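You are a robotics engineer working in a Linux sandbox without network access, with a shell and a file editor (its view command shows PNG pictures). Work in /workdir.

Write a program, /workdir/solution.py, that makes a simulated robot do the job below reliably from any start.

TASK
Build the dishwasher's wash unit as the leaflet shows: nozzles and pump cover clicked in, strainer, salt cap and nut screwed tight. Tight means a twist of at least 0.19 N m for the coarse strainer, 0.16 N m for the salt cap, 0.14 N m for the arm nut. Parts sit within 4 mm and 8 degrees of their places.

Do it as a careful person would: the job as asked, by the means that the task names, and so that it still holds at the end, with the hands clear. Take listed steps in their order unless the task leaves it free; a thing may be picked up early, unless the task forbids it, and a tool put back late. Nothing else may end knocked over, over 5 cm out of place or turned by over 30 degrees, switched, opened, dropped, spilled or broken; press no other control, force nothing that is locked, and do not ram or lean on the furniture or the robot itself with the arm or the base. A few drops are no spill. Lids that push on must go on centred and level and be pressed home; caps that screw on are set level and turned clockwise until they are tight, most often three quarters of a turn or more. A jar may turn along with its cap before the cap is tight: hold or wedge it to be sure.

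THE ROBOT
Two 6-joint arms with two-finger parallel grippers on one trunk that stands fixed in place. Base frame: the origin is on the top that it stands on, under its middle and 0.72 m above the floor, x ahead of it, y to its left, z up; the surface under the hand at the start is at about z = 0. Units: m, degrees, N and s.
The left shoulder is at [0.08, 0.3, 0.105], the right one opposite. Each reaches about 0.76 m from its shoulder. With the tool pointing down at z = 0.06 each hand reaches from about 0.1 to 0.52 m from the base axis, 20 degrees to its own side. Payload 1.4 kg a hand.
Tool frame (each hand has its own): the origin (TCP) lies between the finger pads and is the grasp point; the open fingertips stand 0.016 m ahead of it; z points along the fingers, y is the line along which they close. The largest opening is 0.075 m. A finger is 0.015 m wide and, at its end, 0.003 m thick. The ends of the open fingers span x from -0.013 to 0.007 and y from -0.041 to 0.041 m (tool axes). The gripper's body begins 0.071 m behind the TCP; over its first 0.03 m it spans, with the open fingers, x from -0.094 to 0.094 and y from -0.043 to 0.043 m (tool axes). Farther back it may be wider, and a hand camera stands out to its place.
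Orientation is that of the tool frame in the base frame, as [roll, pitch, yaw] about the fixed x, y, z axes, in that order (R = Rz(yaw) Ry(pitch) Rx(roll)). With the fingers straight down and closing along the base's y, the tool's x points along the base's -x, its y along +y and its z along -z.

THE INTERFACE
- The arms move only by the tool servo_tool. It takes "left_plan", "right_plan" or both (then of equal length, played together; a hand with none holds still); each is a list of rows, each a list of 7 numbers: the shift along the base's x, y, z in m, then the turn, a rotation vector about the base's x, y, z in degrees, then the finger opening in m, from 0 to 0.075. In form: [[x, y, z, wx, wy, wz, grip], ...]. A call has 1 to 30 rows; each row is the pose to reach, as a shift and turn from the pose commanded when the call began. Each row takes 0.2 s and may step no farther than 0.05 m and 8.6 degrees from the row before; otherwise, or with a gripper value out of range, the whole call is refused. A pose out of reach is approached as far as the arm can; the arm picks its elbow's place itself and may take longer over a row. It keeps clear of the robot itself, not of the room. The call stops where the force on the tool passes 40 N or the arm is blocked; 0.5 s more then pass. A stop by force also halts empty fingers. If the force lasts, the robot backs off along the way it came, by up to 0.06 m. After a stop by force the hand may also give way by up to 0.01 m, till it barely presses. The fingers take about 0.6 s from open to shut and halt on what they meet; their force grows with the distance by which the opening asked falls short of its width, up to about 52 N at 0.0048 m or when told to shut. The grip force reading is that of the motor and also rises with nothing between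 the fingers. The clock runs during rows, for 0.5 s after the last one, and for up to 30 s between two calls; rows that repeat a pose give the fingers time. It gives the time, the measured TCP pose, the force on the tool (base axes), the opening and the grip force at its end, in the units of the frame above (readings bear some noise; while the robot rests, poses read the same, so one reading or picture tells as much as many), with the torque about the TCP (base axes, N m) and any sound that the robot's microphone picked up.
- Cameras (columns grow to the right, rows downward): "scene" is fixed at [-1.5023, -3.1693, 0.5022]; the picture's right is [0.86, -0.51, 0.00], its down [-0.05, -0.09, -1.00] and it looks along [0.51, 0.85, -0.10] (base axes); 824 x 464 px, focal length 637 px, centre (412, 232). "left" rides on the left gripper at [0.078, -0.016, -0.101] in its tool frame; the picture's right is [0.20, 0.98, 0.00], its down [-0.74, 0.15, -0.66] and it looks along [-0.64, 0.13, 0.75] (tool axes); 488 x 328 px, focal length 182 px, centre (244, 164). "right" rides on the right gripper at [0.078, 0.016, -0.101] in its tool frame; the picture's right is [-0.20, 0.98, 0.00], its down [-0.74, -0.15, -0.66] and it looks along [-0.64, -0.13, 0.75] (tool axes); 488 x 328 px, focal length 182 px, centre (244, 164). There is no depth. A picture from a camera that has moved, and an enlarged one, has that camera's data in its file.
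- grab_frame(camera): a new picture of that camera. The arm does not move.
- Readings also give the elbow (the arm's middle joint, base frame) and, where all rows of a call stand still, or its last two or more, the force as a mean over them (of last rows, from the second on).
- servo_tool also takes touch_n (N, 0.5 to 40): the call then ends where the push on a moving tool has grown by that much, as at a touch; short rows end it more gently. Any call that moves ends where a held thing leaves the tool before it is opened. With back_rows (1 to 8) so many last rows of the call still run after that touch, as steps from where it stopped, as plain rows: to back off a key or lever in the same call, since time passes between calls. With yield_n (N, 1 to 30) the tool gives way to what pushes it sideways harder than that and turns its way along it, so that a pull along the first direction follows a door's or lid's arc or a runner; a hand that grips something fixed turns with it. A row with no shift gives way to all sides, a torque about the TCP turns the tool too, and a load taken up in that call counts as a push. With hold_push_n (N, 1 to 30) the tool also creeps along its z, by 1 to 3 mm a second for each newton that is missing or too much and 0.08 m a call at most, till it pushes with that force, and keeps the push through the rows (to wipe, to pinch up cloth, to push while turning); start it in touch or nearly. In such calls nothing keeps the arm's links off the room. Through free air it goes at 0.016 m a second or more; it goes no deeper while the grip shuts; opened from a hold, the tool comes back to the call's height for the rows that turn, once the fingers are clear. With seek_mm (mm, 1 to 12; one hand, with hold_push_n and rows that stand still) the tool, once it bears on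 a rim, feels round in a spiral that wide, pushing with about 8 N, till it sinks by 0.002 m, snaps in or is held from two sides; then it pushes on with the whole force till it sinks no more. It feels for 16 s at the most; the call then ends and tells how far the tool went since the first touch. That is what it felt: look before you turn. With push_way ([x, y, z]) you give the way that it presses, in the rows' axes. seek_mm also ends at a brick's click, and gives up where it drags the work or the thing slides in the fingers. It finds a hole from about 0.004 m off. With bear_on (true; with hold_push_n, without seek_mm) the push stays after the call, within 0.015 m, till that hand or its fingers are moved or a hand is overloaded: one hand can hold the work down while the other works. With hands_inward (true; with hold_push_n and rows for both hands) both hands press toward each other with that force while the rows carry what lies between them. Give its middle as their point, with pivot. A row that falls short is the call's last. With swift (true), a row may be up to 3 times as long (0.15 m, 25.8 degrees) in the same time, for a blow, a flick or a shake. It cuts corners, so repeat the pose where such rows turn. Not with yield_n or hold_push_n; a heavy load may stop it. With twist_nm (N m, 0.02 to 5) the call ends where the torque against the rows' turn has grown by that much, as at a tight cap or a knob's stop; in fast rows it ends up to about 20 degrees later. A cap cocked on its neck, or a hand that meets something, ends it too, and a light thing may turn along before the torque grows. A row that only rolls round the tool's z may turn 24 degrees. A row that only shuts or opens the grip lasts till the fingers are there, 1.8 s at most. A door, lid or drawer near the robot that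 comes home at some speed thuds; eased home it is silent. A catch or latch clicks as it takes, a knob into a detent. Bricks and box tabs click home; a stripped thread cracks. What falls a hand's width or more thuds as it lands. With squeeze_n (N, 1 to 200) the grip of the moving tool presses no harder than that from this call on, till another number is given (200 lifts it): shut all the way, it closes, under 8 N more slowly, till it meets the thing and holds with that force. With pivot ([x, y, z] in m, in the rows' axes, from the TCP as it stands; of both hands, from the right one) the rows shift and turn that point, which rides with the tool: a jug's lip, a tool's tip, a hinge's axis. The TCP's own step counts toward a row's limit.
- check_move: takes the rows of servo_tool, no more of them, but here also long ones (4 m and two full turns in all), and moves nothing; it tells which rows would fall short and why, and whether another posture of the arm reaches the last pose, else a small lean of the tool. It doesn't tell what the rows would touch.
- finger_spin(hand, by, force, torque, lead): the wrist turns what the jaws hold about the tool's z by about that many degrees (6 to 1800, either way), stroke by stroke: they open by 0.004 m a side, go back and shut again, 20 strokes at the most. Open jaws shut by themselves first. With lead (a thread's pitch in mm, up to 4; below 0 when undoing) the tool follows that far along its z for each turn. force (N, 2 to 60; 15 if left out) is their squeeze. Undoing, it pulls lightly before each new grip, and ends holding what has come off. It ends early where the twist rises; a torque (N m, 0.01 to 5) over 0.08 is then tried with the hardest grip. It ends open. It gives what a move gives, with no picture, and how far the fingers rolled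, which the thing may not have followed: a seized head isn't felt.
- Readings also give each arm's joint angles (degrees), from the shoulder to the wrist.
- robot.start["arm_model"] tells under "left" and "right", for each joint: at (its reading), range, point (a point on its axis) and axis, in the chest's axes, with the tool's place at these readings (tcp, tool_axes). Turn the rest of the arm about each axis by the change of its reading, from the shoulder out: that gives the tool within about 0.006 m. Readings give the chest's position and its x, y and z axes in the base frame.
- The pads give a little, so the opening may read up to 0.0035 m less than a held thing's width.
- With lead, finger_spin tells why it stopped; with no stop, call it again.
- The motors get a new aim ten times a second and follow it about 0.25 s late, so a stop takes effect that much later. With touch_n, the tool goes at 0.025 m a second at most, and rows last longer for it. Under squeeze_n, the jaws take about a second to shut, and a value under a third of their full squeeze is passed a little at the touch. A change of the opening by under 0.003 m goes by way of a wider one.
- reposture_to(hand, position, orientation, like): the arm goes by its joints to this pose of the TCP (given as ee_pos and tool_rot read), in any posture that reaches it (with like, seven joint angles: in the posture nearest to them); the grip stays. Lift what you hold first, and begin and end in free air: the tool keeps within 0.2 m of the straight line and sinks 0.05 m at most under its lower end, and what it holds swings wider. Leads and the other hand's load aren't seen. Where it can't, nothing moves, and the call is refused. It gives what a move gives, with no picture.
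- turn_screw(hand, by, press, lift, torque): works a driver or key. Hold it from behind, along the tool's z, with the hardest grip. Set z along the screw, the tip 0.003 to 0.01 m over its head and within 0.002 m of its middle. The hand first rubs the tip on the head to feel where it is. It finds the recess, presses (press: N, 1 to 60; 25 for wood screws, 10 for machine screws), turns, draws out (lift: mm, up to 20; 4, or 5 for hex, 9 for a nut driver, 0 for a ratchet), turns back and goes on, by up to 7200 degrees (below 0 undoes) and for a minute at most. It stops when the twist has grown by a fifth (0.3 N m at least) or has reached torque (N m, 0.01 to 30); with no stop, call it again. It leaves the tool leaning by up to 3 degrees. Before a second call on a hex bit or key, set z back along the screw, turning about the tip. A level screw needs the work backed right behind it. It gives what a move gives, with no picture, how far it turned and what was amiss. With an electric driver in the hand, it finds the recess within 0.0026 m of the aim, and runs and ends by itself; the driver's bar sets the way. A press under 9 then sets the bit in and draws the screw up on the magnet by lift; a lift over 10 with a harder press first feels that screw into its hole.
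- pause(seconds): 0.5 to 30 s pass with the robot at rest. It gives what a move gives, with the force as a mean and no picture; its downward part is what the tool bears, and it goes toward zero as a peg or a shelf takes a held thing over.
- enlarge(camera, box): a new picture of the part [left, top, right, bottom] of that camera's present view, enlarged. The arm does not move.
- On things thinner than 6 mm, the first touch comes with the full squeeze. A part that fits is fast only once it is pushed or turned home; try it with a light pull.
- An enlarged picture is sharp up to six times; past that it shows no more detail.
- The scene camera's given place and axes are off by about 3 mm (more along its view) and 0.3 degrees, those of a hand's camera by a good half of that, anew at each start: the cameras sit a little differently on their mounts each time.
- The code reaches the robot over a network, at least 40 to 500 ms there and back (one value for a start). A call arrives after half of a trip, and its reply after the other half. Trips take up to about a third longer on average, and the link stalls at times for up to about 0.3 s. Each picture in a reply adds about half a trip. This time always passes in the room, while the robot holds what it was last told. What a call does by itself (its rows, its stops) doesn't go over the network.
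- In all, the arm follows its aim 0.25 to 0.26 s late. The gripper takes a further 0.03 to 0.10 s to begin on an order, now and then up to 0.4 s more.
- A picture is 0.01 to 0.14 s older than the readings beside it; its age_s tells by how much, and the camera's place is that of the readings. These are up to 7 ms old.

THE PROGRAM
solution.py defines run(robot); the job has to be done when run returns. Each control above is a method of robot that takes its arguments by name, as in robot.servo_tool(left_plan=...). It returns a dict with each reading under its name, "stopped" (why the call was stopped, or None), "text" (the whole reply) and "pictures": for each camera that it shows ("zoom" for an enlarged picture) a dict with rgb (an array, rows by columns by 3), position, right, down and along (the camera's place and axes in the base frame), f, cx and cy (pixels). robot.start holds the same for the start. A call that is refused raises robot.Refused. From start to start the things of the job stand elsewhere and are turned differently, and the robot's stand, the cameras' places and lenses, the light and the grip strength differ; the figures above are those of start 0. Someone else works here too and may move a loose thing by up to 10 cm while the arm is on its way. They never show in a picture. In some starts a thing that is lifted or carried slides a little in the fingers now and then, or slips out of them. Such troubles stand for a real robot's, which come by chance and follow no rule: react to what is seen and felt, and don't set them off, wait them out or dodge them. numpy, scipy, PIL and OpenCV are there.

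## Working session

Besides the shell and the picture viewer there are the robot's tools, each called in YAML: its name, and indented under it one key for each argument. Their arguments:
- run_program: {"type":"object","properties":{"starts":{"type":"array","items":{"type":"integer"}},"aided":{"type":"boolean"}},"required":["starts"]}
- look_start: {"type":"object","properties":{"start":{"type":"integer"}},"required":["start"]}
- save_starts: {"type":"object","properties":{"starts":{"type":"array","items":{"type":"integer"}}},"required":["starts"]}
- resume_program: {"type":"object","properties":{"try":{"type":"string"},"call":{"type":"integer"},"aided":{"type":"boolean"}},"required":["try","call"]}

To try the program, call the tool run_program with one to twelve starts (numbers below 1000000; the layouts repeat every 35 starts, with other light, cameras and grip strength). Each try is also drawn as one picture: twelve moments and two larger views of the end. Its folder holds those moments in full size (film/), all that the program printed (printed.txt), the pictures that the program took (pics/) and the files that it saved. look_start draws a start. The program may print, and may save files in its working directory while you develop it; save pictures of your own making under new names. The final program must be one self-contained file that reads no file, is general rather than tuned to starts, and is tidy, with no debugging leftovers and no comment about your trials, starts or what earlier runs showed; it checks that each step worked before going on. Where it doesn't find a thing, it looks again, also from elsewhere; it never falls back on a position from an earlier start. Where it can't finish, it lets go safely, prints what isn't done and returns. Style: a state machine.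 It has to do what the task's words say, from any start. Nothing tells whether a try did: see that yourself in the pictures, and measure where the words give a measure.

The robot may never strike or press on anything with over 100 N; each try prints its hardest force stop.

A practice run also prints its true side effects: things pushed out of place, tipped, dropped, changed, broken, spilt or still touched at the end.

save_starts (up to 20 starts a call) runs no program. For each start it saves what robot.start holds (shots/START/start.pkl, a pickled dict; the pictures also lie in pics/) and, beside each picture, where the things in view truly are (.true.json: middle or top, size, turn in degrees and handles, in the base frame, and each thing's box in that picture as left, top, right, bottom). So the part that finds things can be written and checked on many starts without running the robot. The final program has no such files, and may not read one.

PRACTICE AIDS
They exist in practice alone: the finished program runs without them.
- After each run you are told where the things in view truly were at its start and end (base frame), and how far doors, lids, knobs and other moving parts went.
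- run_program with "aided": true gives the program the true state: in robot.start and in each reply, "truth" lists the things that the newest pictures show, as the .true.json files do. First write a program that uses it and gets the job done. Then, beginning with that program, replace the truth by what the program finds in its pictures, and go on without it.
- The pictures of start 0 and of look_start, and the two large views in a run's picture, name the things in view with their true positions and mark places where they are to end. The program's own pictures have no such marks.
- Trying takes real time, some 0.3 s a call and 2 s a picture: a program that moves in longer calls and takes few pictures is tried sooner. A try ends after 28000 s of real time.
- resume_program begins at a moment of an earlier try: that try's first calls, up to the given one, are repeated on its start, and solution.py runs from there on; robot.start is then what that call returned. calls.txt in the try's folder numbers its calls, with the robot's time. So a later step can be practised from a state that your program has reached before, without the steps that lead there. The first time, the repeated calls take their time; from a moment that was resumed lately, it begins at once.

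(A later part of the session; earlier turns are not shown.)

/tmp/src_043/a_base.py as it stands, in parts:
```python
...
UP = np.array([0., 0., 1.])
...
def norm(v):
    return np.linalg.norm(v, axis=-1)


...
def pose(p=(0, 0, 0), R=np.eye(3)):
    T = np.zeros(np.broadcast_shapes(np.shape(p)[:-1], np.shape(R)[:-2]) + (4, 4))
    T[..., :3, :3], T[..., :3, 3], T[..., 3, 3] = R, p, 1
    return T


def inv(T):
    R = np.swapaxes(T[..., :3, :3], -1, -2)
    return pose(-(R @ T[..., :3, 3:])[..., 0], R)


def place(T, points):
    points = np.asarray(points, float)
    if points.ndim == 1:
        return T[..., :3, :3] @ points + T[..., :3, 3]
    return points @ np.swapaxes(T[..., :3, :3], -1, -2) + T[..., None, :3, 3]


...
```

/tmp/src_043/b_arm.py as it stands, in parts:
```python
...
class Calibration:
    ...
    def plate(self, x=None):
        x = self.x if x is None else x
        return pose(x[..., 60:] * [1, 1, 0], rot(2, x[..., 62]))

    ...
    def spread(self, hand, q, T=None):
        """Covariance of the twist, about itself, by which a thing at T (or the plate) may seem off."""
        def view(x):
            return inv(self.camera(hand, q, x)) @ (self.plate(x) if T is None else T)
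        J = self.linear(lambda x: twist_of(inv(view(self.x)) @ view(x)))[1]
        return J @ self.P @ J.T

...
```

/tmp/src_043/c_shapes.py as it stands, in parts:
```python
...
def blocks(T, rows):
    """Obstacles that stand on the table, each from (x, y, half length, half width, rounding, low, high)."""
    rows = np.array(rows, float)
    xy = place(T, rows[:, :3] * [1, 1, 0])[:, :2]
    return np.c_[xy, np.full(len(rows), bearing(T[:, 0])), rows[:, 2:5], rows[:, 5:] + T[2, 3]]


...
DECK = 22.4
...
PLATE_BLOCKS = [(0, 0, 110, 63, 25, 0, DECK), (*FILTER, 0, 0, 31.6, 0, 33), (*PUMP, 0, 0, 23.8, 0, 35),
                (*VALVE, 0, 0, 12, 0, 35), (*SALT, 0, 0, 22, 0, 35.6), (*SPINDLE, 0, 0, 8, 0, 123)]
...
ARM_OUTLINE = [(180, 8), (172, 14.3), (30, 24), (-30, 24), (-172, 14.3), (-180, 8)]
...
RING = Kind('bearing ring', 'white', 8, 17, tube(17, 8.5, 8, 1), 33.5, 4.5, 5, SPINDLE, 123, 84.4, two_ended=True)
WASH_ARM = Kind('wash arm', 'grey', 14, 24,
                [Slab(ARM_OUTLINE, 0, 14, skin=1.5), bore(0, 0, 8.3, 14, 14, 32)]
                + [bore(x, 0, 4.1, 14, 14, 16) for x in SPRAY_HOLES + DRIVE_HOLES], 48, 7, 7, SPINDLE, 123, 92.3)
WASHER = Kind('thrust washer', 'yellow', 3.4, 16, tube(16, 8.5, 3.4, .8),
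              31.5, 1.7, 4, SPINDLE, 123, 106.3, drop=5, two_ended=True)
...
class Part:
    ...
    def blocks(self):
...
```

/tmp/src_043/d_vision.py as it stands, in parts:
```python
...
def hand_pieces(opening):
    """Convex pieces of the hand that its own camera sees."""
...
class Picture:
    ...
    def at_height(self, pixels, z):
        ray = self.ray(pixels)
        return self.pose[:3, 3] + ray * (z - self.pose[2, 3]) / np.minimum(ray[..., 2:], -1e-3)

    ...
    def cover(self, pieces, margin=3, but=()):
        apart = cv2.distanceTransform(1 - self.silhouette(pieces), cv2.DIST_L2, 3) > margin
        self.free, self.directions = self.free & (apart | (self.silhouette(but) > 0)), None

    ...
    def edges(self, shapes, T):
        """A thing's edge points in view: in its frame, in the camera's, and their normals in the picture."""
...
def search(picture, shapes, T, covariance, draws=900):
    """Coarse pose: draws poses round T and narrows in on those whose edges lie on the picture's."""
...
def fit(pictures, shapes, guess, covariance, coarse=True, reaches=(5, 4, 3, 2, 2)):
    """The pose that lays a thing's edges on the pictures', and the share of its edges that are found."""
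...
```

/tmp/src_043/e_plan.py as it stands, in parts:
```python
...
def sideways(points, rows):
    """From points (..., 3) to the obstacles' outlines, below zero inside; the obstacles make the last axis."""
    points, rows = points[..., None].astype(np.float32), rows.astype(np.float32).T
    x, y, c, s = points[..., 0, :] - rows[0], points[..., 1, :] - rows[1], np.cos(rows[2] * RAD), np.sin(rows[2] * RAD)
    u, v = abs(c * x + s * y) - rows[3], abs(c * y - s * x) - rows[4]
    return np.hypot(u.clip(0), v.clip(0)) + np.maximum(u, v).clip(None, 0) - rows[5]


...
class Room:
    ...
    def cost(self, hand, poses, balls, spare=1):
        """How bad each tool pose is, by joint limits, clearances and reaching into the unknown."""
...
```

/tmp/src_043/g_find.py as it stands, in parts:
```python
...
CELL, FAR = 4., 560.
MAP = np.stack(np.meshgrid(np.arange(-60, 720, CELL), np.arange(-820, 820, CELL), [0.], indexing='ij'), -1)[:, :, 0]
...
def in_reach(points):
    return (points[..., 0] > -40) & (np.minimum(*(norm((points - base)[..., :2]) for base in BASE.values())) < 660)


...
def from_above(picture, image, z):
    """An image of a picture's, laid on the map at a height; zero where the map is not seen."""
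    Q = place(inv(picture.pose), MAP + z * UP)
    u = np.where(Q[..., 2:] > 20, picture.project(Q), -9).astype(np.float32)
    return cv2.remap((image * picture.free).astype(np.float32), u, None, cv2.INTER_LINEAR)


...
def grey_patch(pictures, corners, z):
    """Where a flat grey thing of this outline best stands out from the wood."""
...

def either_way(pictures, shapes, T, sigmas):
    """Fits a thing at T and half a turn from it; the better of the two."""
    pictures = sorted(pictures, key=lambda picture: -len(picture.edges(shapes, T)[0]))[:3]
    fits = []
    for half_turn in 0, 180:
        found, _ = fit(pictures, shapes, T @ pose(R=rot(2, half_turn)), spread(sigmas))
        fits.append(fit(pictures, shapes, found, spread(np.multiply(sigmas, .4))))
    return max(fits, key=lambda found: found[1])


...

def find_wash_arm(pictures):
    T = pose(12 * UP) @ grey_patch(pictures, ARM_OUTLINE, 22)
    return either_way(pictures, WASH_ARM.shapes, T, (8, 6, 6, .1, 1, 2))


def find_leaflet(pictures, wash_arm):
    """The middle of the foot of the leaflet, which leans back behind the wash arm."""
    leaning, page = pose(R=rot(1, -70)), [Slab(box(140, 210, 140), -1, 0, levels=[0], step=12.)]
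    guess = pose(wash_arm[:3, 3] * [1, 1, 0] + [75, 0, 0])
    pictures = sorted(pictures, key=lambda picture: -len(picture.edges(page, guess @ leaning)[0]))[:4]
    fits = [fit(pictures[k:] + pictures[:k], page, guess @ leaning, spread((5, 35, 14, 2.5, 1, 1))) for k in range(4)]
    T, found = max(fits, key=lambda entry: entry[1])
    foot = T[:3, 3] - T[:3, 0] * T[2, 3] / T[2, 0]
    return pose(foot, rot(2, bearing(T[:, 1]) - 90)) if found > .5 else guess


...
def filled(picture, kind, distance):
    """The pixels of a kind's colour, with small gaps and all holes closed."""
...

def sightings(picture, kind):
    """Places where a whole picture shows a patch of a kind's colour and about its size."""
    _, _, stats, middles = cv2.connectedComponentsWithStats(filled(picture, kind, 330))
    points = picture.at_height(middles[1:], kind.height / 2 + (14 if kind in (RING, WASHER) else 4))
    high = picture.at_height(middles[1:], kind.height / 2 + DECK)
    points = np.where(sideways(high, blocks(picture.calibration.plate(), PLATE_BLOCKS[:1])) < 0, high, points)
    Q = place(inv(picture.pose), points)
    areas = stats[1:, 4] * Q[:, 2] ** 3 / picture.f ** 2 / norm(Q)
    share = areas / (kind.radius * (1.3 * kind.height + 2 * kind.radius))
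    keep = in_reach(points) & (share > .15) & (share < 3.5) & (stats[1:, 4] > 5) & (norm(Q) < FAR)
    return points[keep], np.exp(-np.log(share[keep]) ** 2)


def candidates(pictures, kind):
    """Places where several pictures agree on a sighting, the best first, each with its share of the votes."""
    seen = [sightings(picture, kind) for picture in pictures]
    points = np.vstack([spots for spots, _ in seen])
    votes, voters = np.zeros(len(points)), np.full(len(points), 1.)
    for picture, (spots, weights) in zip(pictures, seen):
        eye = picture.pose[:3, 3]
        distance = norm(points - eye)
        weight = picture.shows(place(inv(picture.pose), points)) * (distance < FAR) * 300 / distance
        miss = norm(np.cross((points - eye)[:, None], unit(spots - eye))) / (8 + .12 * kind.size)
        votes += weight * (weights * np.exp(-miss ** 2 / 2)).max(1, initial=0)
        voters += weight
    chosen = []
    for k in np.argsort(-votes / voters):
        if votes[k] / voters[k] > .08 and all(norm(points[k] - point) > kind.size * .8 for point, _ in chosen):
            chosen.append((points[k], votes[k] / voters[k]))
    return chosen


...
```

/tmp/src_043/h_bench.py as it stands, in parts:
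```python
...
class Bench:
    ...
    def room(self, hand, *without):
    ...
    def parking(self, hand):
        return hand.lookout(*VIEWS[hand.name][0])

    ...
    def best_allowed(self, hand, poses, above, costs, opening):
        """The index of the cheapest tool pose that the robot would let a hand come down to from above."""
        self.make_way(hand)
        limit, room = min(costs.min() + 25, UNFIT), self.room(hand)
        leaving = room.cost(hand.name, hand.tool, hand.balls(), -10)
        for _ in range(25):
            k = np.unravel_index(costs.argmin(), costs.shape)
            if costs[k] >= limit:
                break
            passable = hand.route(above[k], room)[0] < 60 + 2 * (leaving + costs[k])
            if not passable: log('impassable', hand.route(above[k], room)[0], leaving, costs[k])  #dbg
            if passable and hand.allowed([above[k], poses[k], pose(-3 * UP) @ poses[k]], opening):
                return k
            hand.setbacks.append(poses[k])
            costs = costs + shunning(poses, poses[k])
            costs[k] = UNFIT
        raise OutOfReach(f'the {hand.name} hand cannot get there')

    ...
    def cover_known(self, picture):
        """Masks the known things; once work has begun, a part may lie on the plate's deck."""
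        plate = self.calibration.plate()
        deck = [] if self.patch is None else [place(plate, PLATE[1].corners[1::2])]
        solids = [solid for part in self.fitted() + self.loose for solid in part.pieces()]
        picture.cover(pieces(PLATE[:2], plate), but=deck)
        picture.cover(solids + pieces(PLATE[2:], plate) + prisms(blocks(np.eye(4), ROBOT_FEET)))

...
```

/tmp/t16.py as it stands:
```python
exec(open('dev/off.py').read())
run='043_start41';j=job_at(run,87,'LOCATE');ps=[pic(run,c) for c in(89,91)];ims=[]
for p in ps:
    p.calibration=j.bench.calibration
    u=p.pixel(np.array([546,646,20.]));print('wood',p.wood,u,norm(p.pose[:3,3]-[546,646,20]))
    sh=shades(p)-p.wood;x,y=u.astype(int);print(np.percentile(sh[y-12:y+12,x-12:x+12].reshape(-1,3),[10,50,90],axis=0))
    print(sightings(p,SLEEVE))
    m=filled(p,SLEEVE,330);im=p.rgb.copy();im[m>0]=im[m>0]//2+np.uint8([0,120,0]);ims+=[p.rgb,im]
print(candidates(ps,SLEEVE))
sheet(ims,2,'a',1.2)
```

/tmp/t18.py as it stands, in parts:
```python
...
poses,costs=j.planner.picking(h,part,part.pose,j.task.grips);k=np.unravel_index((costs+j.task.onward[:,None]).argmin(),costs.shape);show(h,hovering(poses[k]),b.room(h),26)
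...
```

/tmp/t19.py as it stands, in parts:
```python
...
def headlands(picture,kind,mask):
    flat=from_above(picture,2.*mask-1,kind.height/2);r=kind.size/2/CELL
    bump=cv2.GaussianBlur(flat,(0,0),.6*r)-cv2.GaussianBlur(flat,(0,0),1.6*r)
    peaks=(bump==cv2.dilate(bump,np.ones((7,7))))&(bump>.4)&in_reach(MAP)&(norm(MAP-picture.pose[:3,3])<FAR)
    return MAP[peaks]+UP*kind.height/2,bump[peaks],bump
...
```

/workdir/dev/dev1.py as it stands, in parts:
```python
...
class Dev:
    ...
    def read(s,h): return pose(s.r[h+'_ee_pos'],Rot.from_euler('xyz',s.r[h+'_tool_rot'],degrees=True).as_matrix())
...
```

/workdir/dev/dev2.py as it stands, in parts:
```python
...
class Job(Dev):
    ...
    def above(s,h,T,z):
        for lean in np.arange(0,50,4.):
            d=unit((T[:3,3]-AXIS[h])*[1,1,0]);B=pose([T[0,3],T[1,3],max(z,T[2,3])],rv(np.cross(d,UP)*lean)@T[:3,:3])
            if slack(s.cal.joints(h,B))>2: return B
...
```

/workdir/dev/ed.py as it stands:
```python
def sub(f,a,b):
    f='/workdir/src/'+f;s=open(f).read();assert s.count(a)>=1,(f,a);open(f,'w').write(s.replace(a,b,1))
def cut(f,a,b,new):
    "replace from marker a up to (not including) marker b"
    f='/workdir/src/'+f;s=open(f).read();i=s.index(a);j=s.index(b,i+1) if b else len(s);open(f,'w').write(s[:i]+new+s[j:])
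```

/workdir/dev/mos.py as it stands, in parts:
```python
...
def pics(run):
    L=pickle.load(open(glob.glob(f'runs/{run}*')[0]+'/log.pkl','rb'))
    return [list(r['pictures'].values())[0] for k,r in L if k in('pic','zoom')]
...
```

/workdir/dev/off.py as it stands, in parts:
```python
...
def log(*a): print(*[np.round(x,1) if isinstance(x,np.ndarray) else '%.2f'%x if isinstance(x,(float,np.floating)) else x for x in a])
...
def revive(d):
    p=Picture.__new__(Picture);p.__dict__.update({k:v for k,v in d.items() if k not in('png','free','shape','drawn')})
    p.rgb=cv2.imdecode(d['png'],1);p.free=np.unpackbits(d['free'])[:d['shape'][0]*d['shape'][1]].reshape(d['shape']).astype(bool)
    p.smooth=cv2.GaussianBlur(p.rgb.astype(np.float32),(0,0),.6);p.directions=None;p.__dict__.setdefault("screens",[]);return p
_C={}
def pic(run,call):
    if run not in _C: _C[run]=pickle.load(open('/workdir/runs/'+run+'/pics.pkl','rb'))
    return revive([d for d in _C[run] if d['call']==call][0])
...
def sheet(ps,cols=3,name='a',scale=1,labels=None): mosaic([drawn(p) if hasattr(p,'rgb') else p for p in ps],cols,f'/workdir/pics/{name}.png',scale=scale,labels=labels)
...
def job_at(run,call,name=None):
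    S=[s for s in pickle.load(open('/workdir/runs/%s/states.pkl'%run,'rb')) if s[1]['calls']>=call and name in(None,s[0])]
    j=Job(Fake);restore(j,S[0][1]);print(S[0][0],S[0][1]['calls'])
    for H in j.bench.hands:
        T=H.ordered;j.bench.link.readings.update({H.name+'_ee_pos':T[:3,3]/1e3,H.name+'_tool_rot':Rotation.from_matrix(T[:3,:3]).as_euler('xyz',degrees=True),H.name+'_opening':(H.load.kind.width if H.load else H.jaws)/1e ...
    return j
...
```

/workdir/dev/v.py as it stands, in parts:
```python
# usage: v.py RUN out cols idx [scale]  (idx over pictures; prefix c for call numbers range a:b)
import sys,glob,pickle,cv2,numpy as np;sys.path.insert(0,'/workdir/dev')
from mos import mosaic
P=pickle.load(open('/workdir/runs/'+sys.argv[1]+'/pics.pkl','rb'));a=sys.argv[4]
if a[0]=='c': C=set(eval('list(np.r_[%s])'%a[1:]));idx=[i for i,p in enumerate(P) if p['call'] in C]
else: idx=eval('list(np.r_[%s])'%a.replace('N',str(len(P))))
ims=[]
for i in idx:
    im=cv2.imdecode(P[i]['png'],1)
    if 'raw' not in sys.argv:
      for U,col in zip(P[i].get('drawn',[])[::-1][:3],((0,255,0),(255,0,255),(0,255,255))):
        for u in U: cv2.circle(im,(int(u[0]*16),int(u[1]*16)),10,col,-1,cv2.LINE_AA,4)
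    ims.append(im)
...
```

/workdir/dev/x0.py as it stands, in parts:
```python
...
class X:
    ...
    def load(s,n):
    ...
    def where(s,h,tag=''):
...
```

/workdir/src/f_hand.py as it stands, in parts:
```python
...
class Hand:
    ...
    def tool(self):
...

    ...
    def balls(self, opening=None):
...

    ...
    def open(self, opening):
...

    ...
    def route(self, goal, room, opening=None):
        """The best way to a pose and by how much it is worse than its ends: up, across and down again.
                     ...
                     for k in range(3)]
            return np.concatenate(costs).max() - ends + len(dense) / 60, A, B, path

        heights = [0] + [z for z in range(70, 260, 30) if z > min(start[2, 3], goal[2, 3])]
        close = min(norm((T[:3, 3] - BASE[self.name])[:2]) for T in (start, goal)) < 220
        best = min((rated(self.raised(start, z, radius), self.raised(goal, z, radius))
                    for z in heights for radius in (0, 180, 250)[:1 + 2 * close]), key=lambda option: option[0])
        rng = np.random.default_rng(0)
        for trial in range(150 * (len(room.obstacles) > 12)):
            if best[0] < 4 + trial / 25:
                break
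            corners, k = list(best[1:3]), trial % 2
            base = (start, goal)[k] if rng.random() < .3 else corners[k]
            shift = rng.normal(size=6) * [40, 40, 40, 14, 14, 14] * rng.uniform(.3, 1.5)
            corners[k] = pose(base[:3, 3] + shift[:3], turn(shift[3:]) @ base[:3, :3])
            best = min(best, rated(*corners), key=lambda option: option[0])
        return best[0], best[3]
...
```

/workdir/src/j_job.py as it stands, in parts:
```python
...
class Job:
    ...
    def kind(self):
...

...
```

View /workdir/pics/a.png

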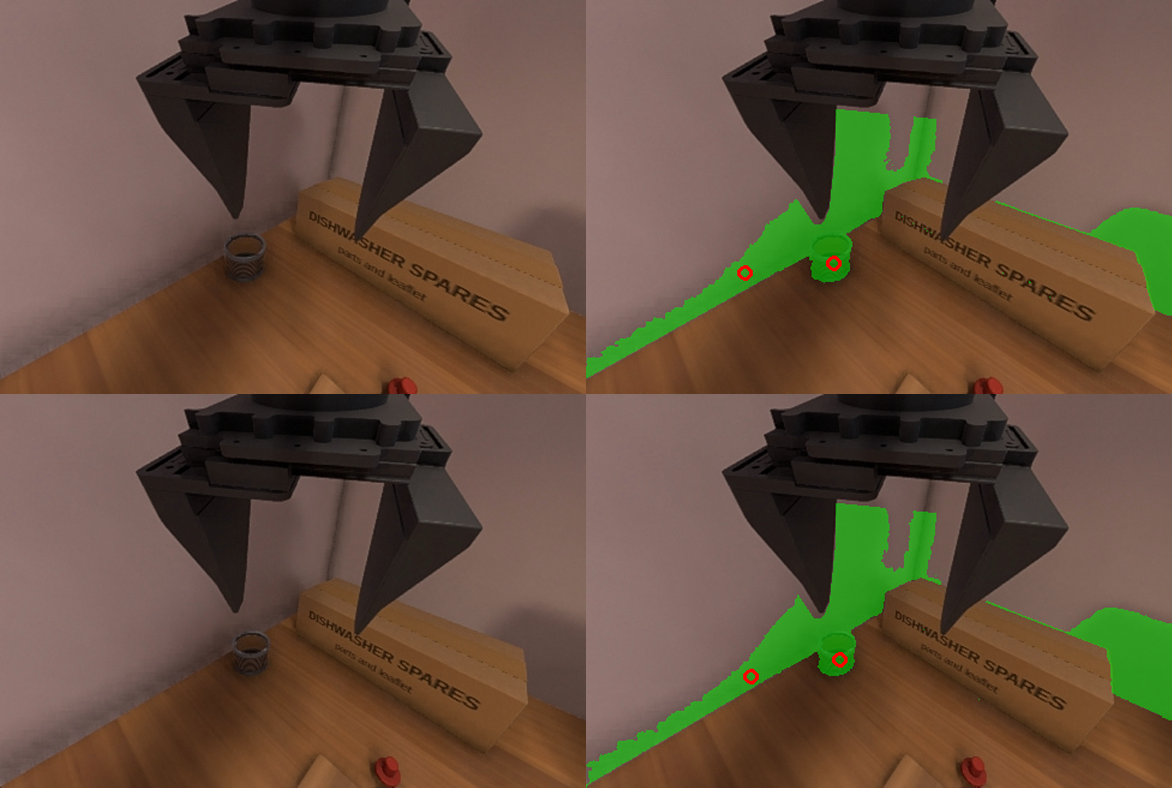

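```bash
cd /workdir; export OMP_NUM_THREADS=1; cat > /tmp/e1.py <<'EOF'
exec(open('/workdir/dev/ed.py').read())
cut('g_find.py','def sightings','def candidates','''def headlands(picture, kind, mask):
    """Places where a patch juts out by about a part of this kind."""
    flat, radius = from_above(picture, 2. * mask - 1, kind.height / 2), kind.size / 2 / CELL
    jut = cv2.GaussianBlur(flat, (0, 0), .6 * radius) - cv2.GaussianBlur(flat, (0, 0), 1.6 * radius)
    points = MAP[(jut > .6) & (jut == cv2.dilate(jut, np.ones((7, 7))))] + kind.middle
    return points[in_reach(points) & (norm(points - picture.pose[:3, 3]) < FAR)]


def sightings(picture, kind):
    """Places where a whole picture shows a kind's colour in about its size, each with a weight."""
    _, labels, stats, middles = cv2.connectedComponentsWithStats(filled(picture, kind, 330))
    points = picture.at_height(middles[1:], kind.height / 2 + (14 if kind in (RING, WASHER) else 4))
    high = picture.at_height(middles[1:], kind.height / 2 + DECK)
    points = np.where(sideways(high, blocks(picture.calibration.plate(), PLATE_BLOCKS[:1])) < 0, high, points)
    Q = place(inv(picture.pose), points)
    areas = stats[1:, 4] * Q[:, 2] ** 3 / picture.f ** 2 / norm(Q)
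    share = areas / (kind.radius * (1.3 * kind.height + 2 * kind.radius))
    keep = in_reach(points) & (share > .15) & (share < 3.5) & (stats[1:, 4] > 5) & (norm(Q) < FAR)
    merged = headlands(picture, kind, np.r_[False, ~keep][labels])
    return np.vstack([points[keep], merged]), np.r_[np.exp(-np.log(share[keep]) ** 2), np.full(len(merged), .3)]


''')
sub('h_bench.py','''        leaving = room.cost(hand.name, hand.tool, hand.balls(), -10)
        for _ in range(25):''','''        for tries in range(25):''')
sub('h_bench.py','''[0] < 60 + 2 * (leaving + costs[k])
            if not passable: log('impassable', hand.route(above[k], room)[0], leaving, costs[k])  #dbg''','''[0] < 12 + 4 * tries
            if not passable: log('impassable', hand.route(above[k], room)[0], costs[k])  #dbg''')
sub('f_hand.py','range(150 * (len(room.obstacles) > 12))','range(150)')
EOF
python /tmp/e1.py; python /tmp/t16.py 2>&1 | tail -12; cat /tmp/t18.py; cat > /tmp/t20.py <<'EOF'
exec(open('dev/off.py').read())
import time
for s in (41,72,60):
    j=job_at('043_start%d'%s,0,'FIND_PLATE');b=j.bench
    for H in b.hands:
        print(H.tool[:3,3]);t=time.time();c,p=H.route(b.parking(H),b.room(H),75);print(c,time.time()-t,[T[:3,3].round() for T in p])
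EOF
python /tmp/t20.py
```

```text
[[-0.27  0.03 -0.77]
 [-0.1   0.24 -0.49]
 [-0.01  0.44 -0.22]]
(array([[448.  , 708.  ,  19.95],
       [536.  , 644.  ,  19.95]]), array([0.3, 0.3]))
wood [ 0.44 -0.48  4.28] [273.19 110.02] 361.66745418704113
[[-0.28  0.01 -0.76]
 [-0.11  0.26 -0.47]
 [-0.01  0.42 -0.2 ]]
(array([[432.  , 704.  ,  19.95],
       [536.  , 644.  ,  19.95]]), array([0.3, 0.3]))
[(array([536.  , 644.  ,  19.95]), np.float64(0.19213726337527873)), (array([448.  , 708.  ,  19.95]), np.float64(0.15117674763499697))]
exec(open('dev/off.py').read());import time
s=open('/tmp/f_hand_old.py').read();import textwrap
exec(textwrap.dedent(s[s.index('    def route(self'):s.index('    def travel(self')]).replace('def route','def old_route'));Hand.old_route=old_route
def show(h,goal,room,op=None):
    t=time.time();c0,p0=h.old_route(goal,room,op);t0=time.time()-t;t=time.time();c,p=h.route(goal,room,op)
    print('  old %.1f n%d %.2fs new %.1f n%d %.2fs'%(c0,len(p0),t0,c,len(p),time.time()-t),'top %.0f'%max(T[2,3] for T in p),h.tool[:3,3].round(),p[0][:3,3].round(),p[-2][:3,3].round(),goal[:3,3].round())
j=job_at('043_start67',191,'SCREW');b=j.bench;h=b.hands[0];print(h.q.round());show(h,b.parking(h),b.room(h),75)
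j=job_at('043_start55',690,'APPROACH');b=j.bench;h=j.hand;part=j.task.part
poses,costs=j.planner.picking(h,part,part.pose,j.task.grips);k=np.unravel_index((costs+j.task.onward[:,None]).argmin(),costs.shape);show(h,hovering(poses[k]),b.room(h),26)
for run in('043_start72','043_start44','043_start68'):
    S=pickle.load(open('runs/'+run+'/states.pkl','rb'))
    i=[i for i,(n,s) in enumerate(S) if n=='CARRY' and len(s['built'])==8][0]
    j=job_at(run,S[i][1]['calls'],'CARRY');b=j.bench;h=j.hand;goal=S[i+1][1]['hands'][b.hands.index(h)]['ordered'];goal=b.calibration.tool(h.name,solve(pose(-BASE[h.name])@goal));show(h,goal,b.room(h))
FIND_PLATE 0
[395.73 297.31 107.35]
-357.1325926224937 0.129913330078125 [array([396., 297., 160.]), array([377., 313., 185.]), array([355., 328., 208.]), array([329., 341., 228.]), array([300., 351., 245.])]
[ 396.03 -296.81  114.54]
-257.8437936620172 0.1488511562347412 [array([ 396., -297.,  160.]), array([ 380., -328.,  180.]), array([ 360., -358.,  199.]), array([ 334., -384.,  216.]), array([ 305., -406.,  232.]), array([ 272., -423.,  245.])]
FIND_PLATE 0
[393.58 297.31 108.21]
-345.15886302856507 0.14843153953552246 [array([394., 297., 160.]), array([375., 314., 185.]), array([353., 328., 207.]), array([328., 341., 228.]), array([300., 351., 245.])]
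[ 396.01 -297.21  113.74]
-268.23360865359695 0.1426842212677002 [array([ 396., -297.,  160.]), array([ 380., -329.,  180.]), array([ 360., -358.,  198.]), array([ 334., -384.,  216.]), array([ 305., -406.,  232.]), array([ 272., -423.,  245.])]
FIND_PLATE 0
[395.15 296.81 107.77]
-351.61412448683456 0.11242866516113281 [array([395., 297., 160.]), array([377., 313., 185.]), array([355., 328., 208.]), array([329., 341., 228.]), array([300., 351., 245.])]
[ 396.24 -297.21  115.03]
-252.41196199356676 0.1399691104888916 [array([ 396., -297.,  190.]), array([ 379., -329.,  204.]), array([ 358., -358.,  216.]), array([ 333., -384.,  227.]), array([ 303., -406.,  237.]), array([ 272., -423.,  245.])]
```

```bash
cd /workdir; export OMP_NUM_THREADS=1; diff -r /tmp/src_043 src | grep -c '^[<>]'; grep -n "headlands\|4 \* tries\|range(150" src/*.py; sed -n 1,170p src/d_vision.py | grep -n "^def fit" -A62; grep -n "^ARM_OUTLINE\|^SPRAY_HOLES\|^DRIVE_HOLES\|^ARM_REST\|^LEAFLET_BLOCKS" -A1 src/c_shapes.py; for s in 41 72 60; do W=150 dev/lg 043_start$s 0 100 | grep -i "arm \|leaflet" | head -4; done
```

```text
64
src/f_hand.py:243:        for trial in range(150):
src/g_find.py:146:def headlands(picture, kind, mask):
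src/g_find.py:164:    merged = headlands(picture, kind, np.r_[False, ~keep][labels])
src/h_bench.py:94:            passable = hand.route(above[k], room)[0] < 12 + 4 * tries
147:def fit(pictures, shapes, guess, covariance, coarse=True, reaches=(5, 4, 3, 2, 2)):
148-    """The pose that lays a thing's edges on the pictures', and the share of its edges that are found."""
149-    T = search(pictures[0], shapes, guess, covariance) if coarse else guess
150-    stiffness = np.linalg.inv(covariance + 1e-8 * np.eye(6))
151-    for reach in reaches:
152-        rows = []
153-        for picture in pictures:
154-            points, Q, normals = picture.edges(shapes, T)
155-            if len(points):
156-                g = np.c_[normals, -(normals * Q[:, :2]).sum(1) / Q[:, 2]] * picture.f / Q[:, 2:]
157-                g = g @ picture.pose[:3, :3].T @ T[:3, :3]
158-                rows.append((np.c_[g, np.cross(points, g) * RAD], *picture.match(Q, normals, reach)))
159-        if sum(len(row[1]) for row in rows) < 12:
160-            return T, 0.
161-        J, offsets, trust = (np.concatenate(a) for a in zip(*rows))
162-        moved, step = twist_of(inv(guess) @ T), np.zeros(6)
163-        for _ in range(4):
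164-            w = trust / (1 + ((offsets - J @ step) / (.3 * reach)) ** 2)
165-            step = np.linalg.solve(J.T @ (J * w[:, None]) + stiffness, J.T @ (w * offsets) - stiffness @ moved)
166-        T = T @ twist(step)
167-    for picture in pictures: picture.__dict__.setdefault('drawn', []).append(picture.project(picture.edges(shapes, T)[1]))  #dbg
168-    return T, (trust * (abs(offsets - J @ step) < 1)).mean()
169-
170-
137:ARM_REST_BLOCKS = [(0, 0, 63, 30, 0, 0, 12)]
138:LEAFLET_BLOCKS = [(96, 0, 88 - .36 * z, 212, 0, 0, z + 45) for z in range(0, 250, 45)]  # from the middle of its foot
139-NOZZLE_BOARD_BLOCKS = [(0, 0, 95, 125, 0, 0, 8), (0, 20, 75, 12, 0, 0, 16), (0, -65, 80, 42, 0, 0, 20)]
--
141:ARM_OUTLINE = [(180, 8), (172, 14.3), (30, 24), (-30, 24), (-172, 14.3), (-180, 8)]
142:ARM_OUTLINE += [(-x, -y) for x, y in ARM_OUTLINE]
143:SPRAY_HOLES, DRIVE_HOLES = (48, -48, 86, -86, 124, -124), (162, -162)
144-
43|75 arm 0.59 [492.5  87.7   5.6] -93.51
83|150 L6 pics 43 cpu 44 bearing ring [ 2.  1. -8.] t0/0 q0.74; MISSED wash arm [496.01  84.87  19.  ] t0; thrust washer [ 4. -0. -8.] t0/0 q0.75; noz
45|72 arm 0.56 [495.  -24.3  10. ] 93.36
79|132 L2 pics 43 cpu 44 bearing ring [-5. -4. -8.] t1/0 q0.78; MISSED wash arm [498.14 -19.91  19.  ] t0; thrust washer [-2. -6. -8.] t1/0 q0.74; arm
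45|75 arm 0.62 [454.7  66.2   7.4] 92.43
45|75 leaflet [223.3   3.6  -2.7]
74|120 L25 pics 41 cpu 41 wash arm [-6. -1. -5.] t0/0 q0.62; arm nut [-10.   2.   0.] t20/21 q0.77; spray nozzle [-6. -3.  1.] t90/90 q0.65
```

```bash
cd /workdir; export OMP_NUM_THREADS=1; cat > /tmp/t21.py <<'EOF'
exec(open('dev/off.py').read())
import re,time
ims=[]
for s in (41,72,60,67,58,74,44,52,55,66,68,61):
    run='043_start%d'%s
    txt=open('runs/%s/printed.txt'%run).read();m=re.search(r'(\d+)\|\d+ arm ([\d.]+)',txt);last=int(m[1])
    j=job_at(run,last+1);pic(run,[d for d in pickle.load(open('runs/%s/pics.pkl'%run,'rb'))][0]['call'])
    ps=[revive(d) for d in _C[run] if d['call']<=last][-20:]
    for p in ps: p.calibration=j.bench.calibration
    T,f=find_wash_arm(ps)
    top=sorted(ps,key=lambda p:-len(p.edges(WASH_ARM.shapes,T)[0]))[:3]
    single=[fit([p],WASH_ARM.shapes,T,spread((5,5,4,.2,1,1.5))) for p in top]
    alt=[either_way(ps,WASH_ARM.shapes,T@pose([x,0,0]),(8,6,6,.1,1,2)) for x in(-38,38)]
    print(s,m[2],'%.2f'%f,T[:3,3],'single',['%.2f'%x[1] for x in single],'dist',[int(norm(p.pose[:3,3]-T[:3,3])) for p in top],'alt',['%.2f %.0f'%(x[1],norm(x[0][:3,3]-T[:3,3])) for x in alt])
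    if s in(41,72,60): ims+=top
    _C.pop(run)
sheet(ims,3,'a',.9)
EOF
python /tmp/t21.py
```

```text
Traceback (most recent call last):
  File "/tmp/t21.py", line 6, in <module>
    txt=open('runs/%s/printed.txt'%run).read();m=re.search(r'(\d+)\|\d+ arm ([\d.]+)',txt);last=int(m[1])
                                                                                                    ~^^^
TypeError: 'NoneType' object is not subscriptable
```

View /workdir/pics/a.png

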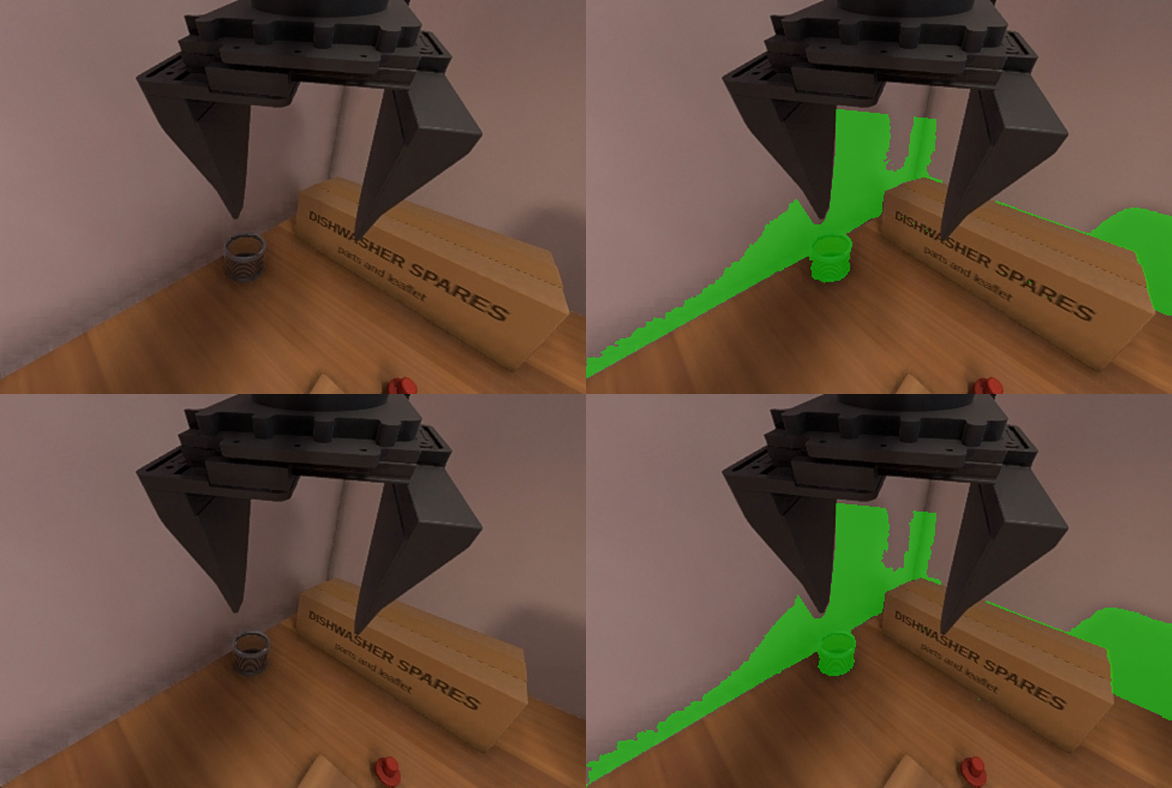

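```bash
cd /workdir; export OMP_NUM_THREADS=1; grep -m2 " arm " runs/043_start41/printed.txt; cat dev/lg; sed -i "s/m=re.search(r'(\\\\d+)\\\\|\\\\d+ arm (\[\\\\d.\]+)',txt)/m=re.search(r'(\\\\d+)\\\\|\\\\s*\\\\d+\\\\S* arm ([\\\\d.]+)',txt)/" /tmp/t21.py; grep -n "re.search" /tmp/t21.py
```

```text
Not done: mesh sleeve, pump impeller, check valve, salt cap, coarse strainer, pump cover, arm pillar, bearing ring, wash arm, thrust washer, arm nut, spray nozzle, spray nozzle, spray nozzle, spray nozzle, spray nozzle, spray nozzle, drive nozzle, drive nozzle (the left hand was stopped in row 16 (left hand): the force on the tool passed its limit at 40 N (the readings are from after the stop); the commanded pose is now the measured one).
#!/bin/bash
# lg RUN from to [exclude-regex]
awk -F'|' -v a=$2 -v b=$3 '$1+0>=a && $1+0<=b' /workdir/runs/$1/log.txt | grep -v -E "${4:-inspect|settle|==|^[0-9|]* sight }" | cut -c1-${W:-170}
6:    txt=open('runs/%s/printed.txt'%run).read();m=re.search(r'(\d+)\|\s*\d+\S* arm ([\d.]+)',txt);last=int(m[1])
```

```bash
cd /workdir; export OMP_NUM_THREADS=1; sed -i "s#printed.txt#log.txt#" /tmp/t21.py; python /tmp/t21.py
```

```text
NEXT 83
41 0.59 0.74 [502.17  85.33   7.82] single ['0.95', '0.92', '0.98'] dist [548, 509, 534] alt ['0.57 39', '0.44 38']
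NEXT 79
72 0.56 0.55 [494.97 -24.26   9.95] single ['0.95', '0.88', '0.88'] dist [485, 499, 533] alt ['0.53 41', '0.52 37']
NEXT 74
60 0.62 0.40 [578.52 104.48  -3.03] single ['0.49', '0.46', '0.53'] dist [610, 534, 524] alt ['0.47 46', '0.38 41']
NEXT 80
67 0.97 0.54 [ 381.07 -723.5    -0.99] single ['0.48', '0.67', '0.64'] dist [519, 1026, 878] alt ['0.53 33', '0.52 30']
NEXT 80
58 0.96 0.25 [417.56 803.32  12.6 ] single ['0.24', '0.39', '0.39'] dist [613, 806, 764] alt ['0.24 25', '0.24 33']
NEXT 74
74 0.96 0.50 [ 371.52 -587.12   12.27] single ['0.45', '0.55', '0.55'] dist [419, 901, 876] alt ['0.48 34', '0.49 31']
NEXT 73
44 0.95 0.50 [ 363.84 -702.4     4.09] single ['0.40', '0.60', '0.56'] dist [494, 983, 1004] alt ['0.44 43', '0.54 51']
NEXT 72
52 0.82 0.46 [ 341.02 -646.86    7.06] single ['0.37', '0.52', '0.55'] dist [448, 951, 945] alt ['0.48 55', '0.43 32']
NEXT 76
55 0.96 0.20 [-39.15 289.86  11.08] single ['0.19', '0.31', '0.00'] dist [687, 271, 429] alt ['0.20 34', '0.19 35']
NEXT 73
66 0.91 0.45 [ 594.74 -145.41   -0.83] single ['0.44', '0.63', '0.59'] dist [495, 522, 571] alt ['0.48 41', '0.48 38']
NEXT 76
68 0.96 0.50 [587.2  -99.95   1.6 ] single ['0.44', '0.41', '0.45'] dist [499, 440, 467] alt ['0.46 31', '0.48 46']
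NEXT 73
61 0.97 0.45 [ 387.52 -566.31    9.26] single ['0.37', '0.51', '0.54'] dist [414, 854, 885] alt ['0.50 45', '0.46 55']
```

```bash
cd /workdir; sed -n 1,62p src/d_vision.py
```

```text
# ---------------------------------------------------------------- fitting shapes to pictures

FRAME, FOCAL = np.array([488, 328]), 182.


def hand_pieces(opening):
    """Convex pieces of the hand that its own camera sees."""
    knee = [(9.5, 0, -15), (9.5, 6.5, -15), (-30, 0, -15), (-30, 6.5, -15)]
    finger = [np.array([(7.5, 0, 16), (7.5, 2.2, 16), (-2.5, 0, 16), (-2.5, 2.2, 16)] + knee),
              np.array(knee + [(11, 24, -55), (11, 24, -71), (10, 4.5, -71), (-62, 3, -71), (-62, 24, -71)])]
    body = np.array([(x, y, z) for x in (-60, 9) for y in (-50, 50) for z in (-64, -95)])
    return [(piece + [0, opening / 2, 0]) * [1, side, 1] for side in (1, -1) for piece in finger] + [body]


class Picture:
    """A hand camera's picture, with the pixels that neither the hand nor other known things cover."""

    def __init__(self, data, hand, opening, calibration):
        self.rgb, self.f, self.centre = data['rgb'], data['f'], np.array([data['cx'], data['cy']]) - .5
        self.hand, self.calibration = hand, calibration
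        axes = Rotation.from_matrix(np.c_[data['right'], data['down'], data['along']]).as_matrix()
        self.q = solve(pose(1e3 * np.array(data['position']) - BASE[hand], axes) @ inv(MOUNT[hand]))
        self.smooth = cv2.GaussianBlur(self.rgb.astype(np.float32), (0, 0), .6)
        self.free, self.directions = np.ones(self.rgb.shape[:2], bool), None
        self.screens = []  # shapes, each with its pose, that may hide edges
        self.relocate()
        self.cover([place(self.tool, piece) for piece in hand_pieces(opening)], 1 + 2.5 * self.f / FOCAL)

    def relocate(self):
        self.tool = self.calibration.tool(self.hand, self.q)
        self.pose = self.tool @ self.calibration.mount(self.hand)

    def project(self, Q):
        return self.centre + self.f * Q[..., :2] / np.maximum(Q[..., 2:], 1)

    def pixel(self, points):
        return self.project(place(inv(self.pose), points))

    def ray(self, pixels):
        flat = (np.asarray(pixels, float) - self.centre) / self.f
        return unit(np.concatenate([flat, np.ones_like(flat[..., :1])], -1)) @ self.pose[:3, :3].T

    def at_height(self, pixels, z):
        ray = self.ray(pixels)
        return self.pose[:3, 3] + ray * (z - self.pose[2, 3]) / np.minimum(ray[..., 2:], -1e-3)

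    def silhouette(self, pieces, canvas=None, corner=0, scale=1):
        """The pixels that convex pieces fill; on a canvas of its own, from a corner on and scaled."""
        mask, view = np.zeros(canvas or self.free.shape, np.uint8), inv(self.pose)
        for points in pieces:
            Q = place(view, points)
            ahead, behind = Q[Q[:, 2] > 10, None], Q[Q[:, 2] <= 10]
            if len(ahead):
                cuts = ahead + (behind - ahead) * (ahead[..., 2:] - 10) / (ahead[..., 2:] - behind[:, 2:])
                Q = np.vstack([ahead[:, 0], *cuts]) if len(behind) else Q
                corners = np.round(((self.project(Q) - corner) * scale).clip(-2e4, 2e4) * 16).astype(np.int32)
                cv2.fillConvexPoly(mask, cv2.convexHull(corners), 1, 8, 4)
        return mask

    def cover(self, pieces, margin=3, but=()):
        apart = cv2.distanceTransform(1 - self.silhouette(pieces), cv2.DIST_L2, 3) > margin
        self.free, self.directions = self.free & (apart | (self.silhouette(but) > 0)), None
```

```bash
cd /workdir; export OMP_NUM_THREADS=1; cat > /tmp/e2.py <<'EOF'
exec(open('/workdir/dev/ed.py').read())
cut('g_find.py','def find_wash_arm','def find_leaflet','''def find_wash_arm(pictures):
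    """The loose wash arm. Its holes also fit when one off, and as pictures differ a little, each has its own say."""
    patch, shapes = pose(12 * UP) @ grey_patch(pictures, ARM_OUTLINE, 22), WASH_ARM.shapes
    pictures, options = clearest(pictures, shapes, patch, 3), []
    for shift in 0, -38, 38:
        T, _ = either_way(pictures, shapes, patch @ pose([shift, 0, 0]), (8, 6, 6, .1, 1, 2))
        fits = [fit([picture], shapes, T, spread((5, 5, 4, .2, 1, 1.5))) for picture in pictures]
        counts = [len(picture.edges(shapes, T)[0]) + 1 for picture in pictures]
        options.append((fits[0][0], np.average([found for _, found in fits], weights=counts)))
    return max(options, key=lambda option: option[1])


''')
sub('g_find.py','''def either_way(pictures, shapes, T, sigmas):
    """Fits a thing at T and half a turn from it; the better of the two."""
    pictures = sorted(pictures, key=lambda picture: -len(picture.edges(shapes, T)[0]))[:3]
    fits = []
''','''def clearest(pictures, shapes, T, count):
    """The pictures that show the most edges of a thing at T."""
    return sorted(pictures, key=lambda picture: -len(picture.edges(shapes, T)[0]))[:count]


def either_way(pictures, shapes, T, sigmas):
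    """Fits a thing at T and half a turn from it; the better of the two."""
    pictures, fits = clearest(pictures, shapes, T, 3), []
''')
sub('g_find.py','''    pictures = sorted(pictures, key=lambda picture: -len(picture.edges(page, guess @ leaning)[0]))[:4]
''','''    pictures = clearest(pictures, page, guess @ leaning, 4)
''')
EOF
python /tmp/e2.py; cat > /tmp/t21.py <<'EOF'
exec(open('dev/off.py').read())
import re,time
from multiprocessing import Pool
def one(s):
    run='043_start%d'%s
    txt=open('runs/%s/log.txt'%run).read();m=re.search(r'(\d+)\|\s*\d+\S* arm ([\d.]+) (\[.*\])',txt);last=int(m[1])
    j=job_at(run,last+1);D=pickle.load(open('runs/%s/pics.pkl'%run,'rb'))
    ps=[revive(d) for d in D if d['call']<=last][-20:];b=j.bench
    for p in ps: p.calibration=b.calibration
    Tn,fn=find_wash_arm(ps)
    b.loose=[];b.patch=None
    for p in ps:
        p.free[:]=True;p.cover([place(p.tool,x) for x in hand_pieces(75)],3.5);b.cover_known(p)
    t=time.time();T,f=find_wash_arm(ps)
    return s,m[2],m[3],'%.2f'%f,T[:3,3],'covered: %.2f'%fn,'%.1fs'%(time.time()-t)
for r in Pool(4).map(one,(41,72,60,67,58,74,44,52,55,66,68,61)): print(*r)
EOF
python /tmp/t21.py | grep -v NEXT; grep -n "slipped\|wash arm" runs/043_start52/log.txt | cut -c1-170 | head -20
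```

```text
41 0.59 [492.5  87.7   5.6] 0.95 [490.59  85.53   8.14] covered: 0.97 4.5s
72 0.56 [495.  -24.3  10. ] 0.93 [493.54 -24.91   9.65] covered: 0.93 7.1s
60 0.62 [454.7  66.2   7.4] 0.98 [454.68  66.03   7.76] covered: 0.49 7.0s
67 0.97 [494.3 -81.3  12.3] 0.98 [494.36 -81.16  12.13] covered: 0.59 4.7s
58 0.96 [450.4 217.8  11.9] 0.96 [449.91 217.99  12.41] covered: 0.33 4.2s
74 0.96 [485.8  76.7  11.8] 0.98 [483.16  77.69  12.58] covered: 0.56 7.1s
44 0.95 [488.4 -38.2  12.5] 0.95 [489.03 -36.92  12.39] covered: 0.52 6.2s
52 0.82 [435.2  67.   12.7] 0.97 [436.51  66.92  12.13] covered: 0.55 6.9s
55 0.96 [ 490.8 -125.6   11. ] 0.98 [ 487.9  -124.82   12.04] covered: 0.20 4.6s
66 0.91 [ 483.  -158.6    9.4] 0.96 [ 479.91 -160.21   11.63] covered: 0.54 3.2s
68 0.96 [ 510.6 -128.1   11.9] 0.97 [ 509.79 -127.19   12.66] covered: 0.50 4.2s
61 0.97 [497.7  64.4  12.5] 0.97 [497.25  63.82  12.34] covered: 0.54 3.7s
329:339|600 plan wash arm left cost 1.3 lean 20 hole 0 rest None at [435.2  67.   19.7]
340:353|628 TROUBLE CARRY the wash arm slipped out
345:358|632 check wash arm 0.33 [ 0.7 -0.7  2.9] tilt 1.8 
```

```bash
cd /workdir; export OMP_NUM_THREADS=1; W=200 dev/lg 043_start52 339 372 'settle'; ls runs/043_start52 | head -30; python dev/v.py 043_start52 a 3 c354:372 .85 raw | tail -3
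```

```text
339|600 check bearing ring 0.89 [-0.1 -0.2 -0.6] tilt 0.2 
339|600 == NEXT
339|600 == PLAN
339|600 plan wash arm left cost 1.3 lean 20 hole 0 rest None at [435.2  67.   19.7]
339|600 == APPROACH
344|614 recheck 0.90 [-0.4 -0.3 -0.2] tilt 0 
344|614 == GRIP
346|618 close [ 0.3 -0.5  1.2] F 2.00
347|619 shut 47.70 39.10
348|621   strain left [ 1.6 -1.1  9.1] 1.02 F [ 2.6 -1.3 -0.9]
350|621 held 0.89 0.89 [ 0.1 -0.3  0.3 -1.2 -0.1  0.3]
350|621 == CARRY
351|621 carry cost 0.4 heading 0.00 45.00
352|626  # servo_tool stopped in row 9 (left hand): the held thing left the tool; the commanded pose is now the measured one heard: thud
353|628 TROUBLE CARRY the wash arm slipped out
353|628 == RECOVER
355|632 == CHECK
357|632 plate 0.71 [-0.1  0.1 -0.3 -0.  -0.  -0.2]
357|632 seat 0.70 [ 0.2 -0.1 -0.4] yaw 0.0
358|632 check wash arm 0.33 [ 0.7 -0.7  2.9] tilt 1.8 
358|632 == NEXT
358|632 == PLAN
358|632 plan thrust washer right cost 1.8 lean -15 hole 0 rest None at [ 341.1 -279.6   17.9]
358|632 == APPROACH
362|647 recheck 0.81 [-4.9  2.9 -0.5] tilt 0 
362|647 == GRIP
364|651 close [-0.9 -0.3  0.4] F 1.50
365|653 shut 30.90 38.40
367|655 held 0.92 0.92 [-0.1 -0.8  1.4 -0.2  0.2  0. ]
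367|655 == CARRY
368|655 carry cost 8.6 heading 30.00 7.50
369|663 == LINE_UP
371|663 plate 0.76 [ 1.2 -1.9 -2.1 -0.2 -0.4  0. ]
371|663 seat 0.76 [-0.4  0.6 -1.2] yaw 0.0
372|663 held 0.89 0.89 [-0.3  0.3 -0.  -0.3 -0.  -0. ]
372|663 sight [  5.1 -32.5 -94.4]
372|663 == INSERT
calls.txt
film
film.png
log.txt
pics
pics.pkl
printed.txt
solution.py
states.pkl
257 7
```

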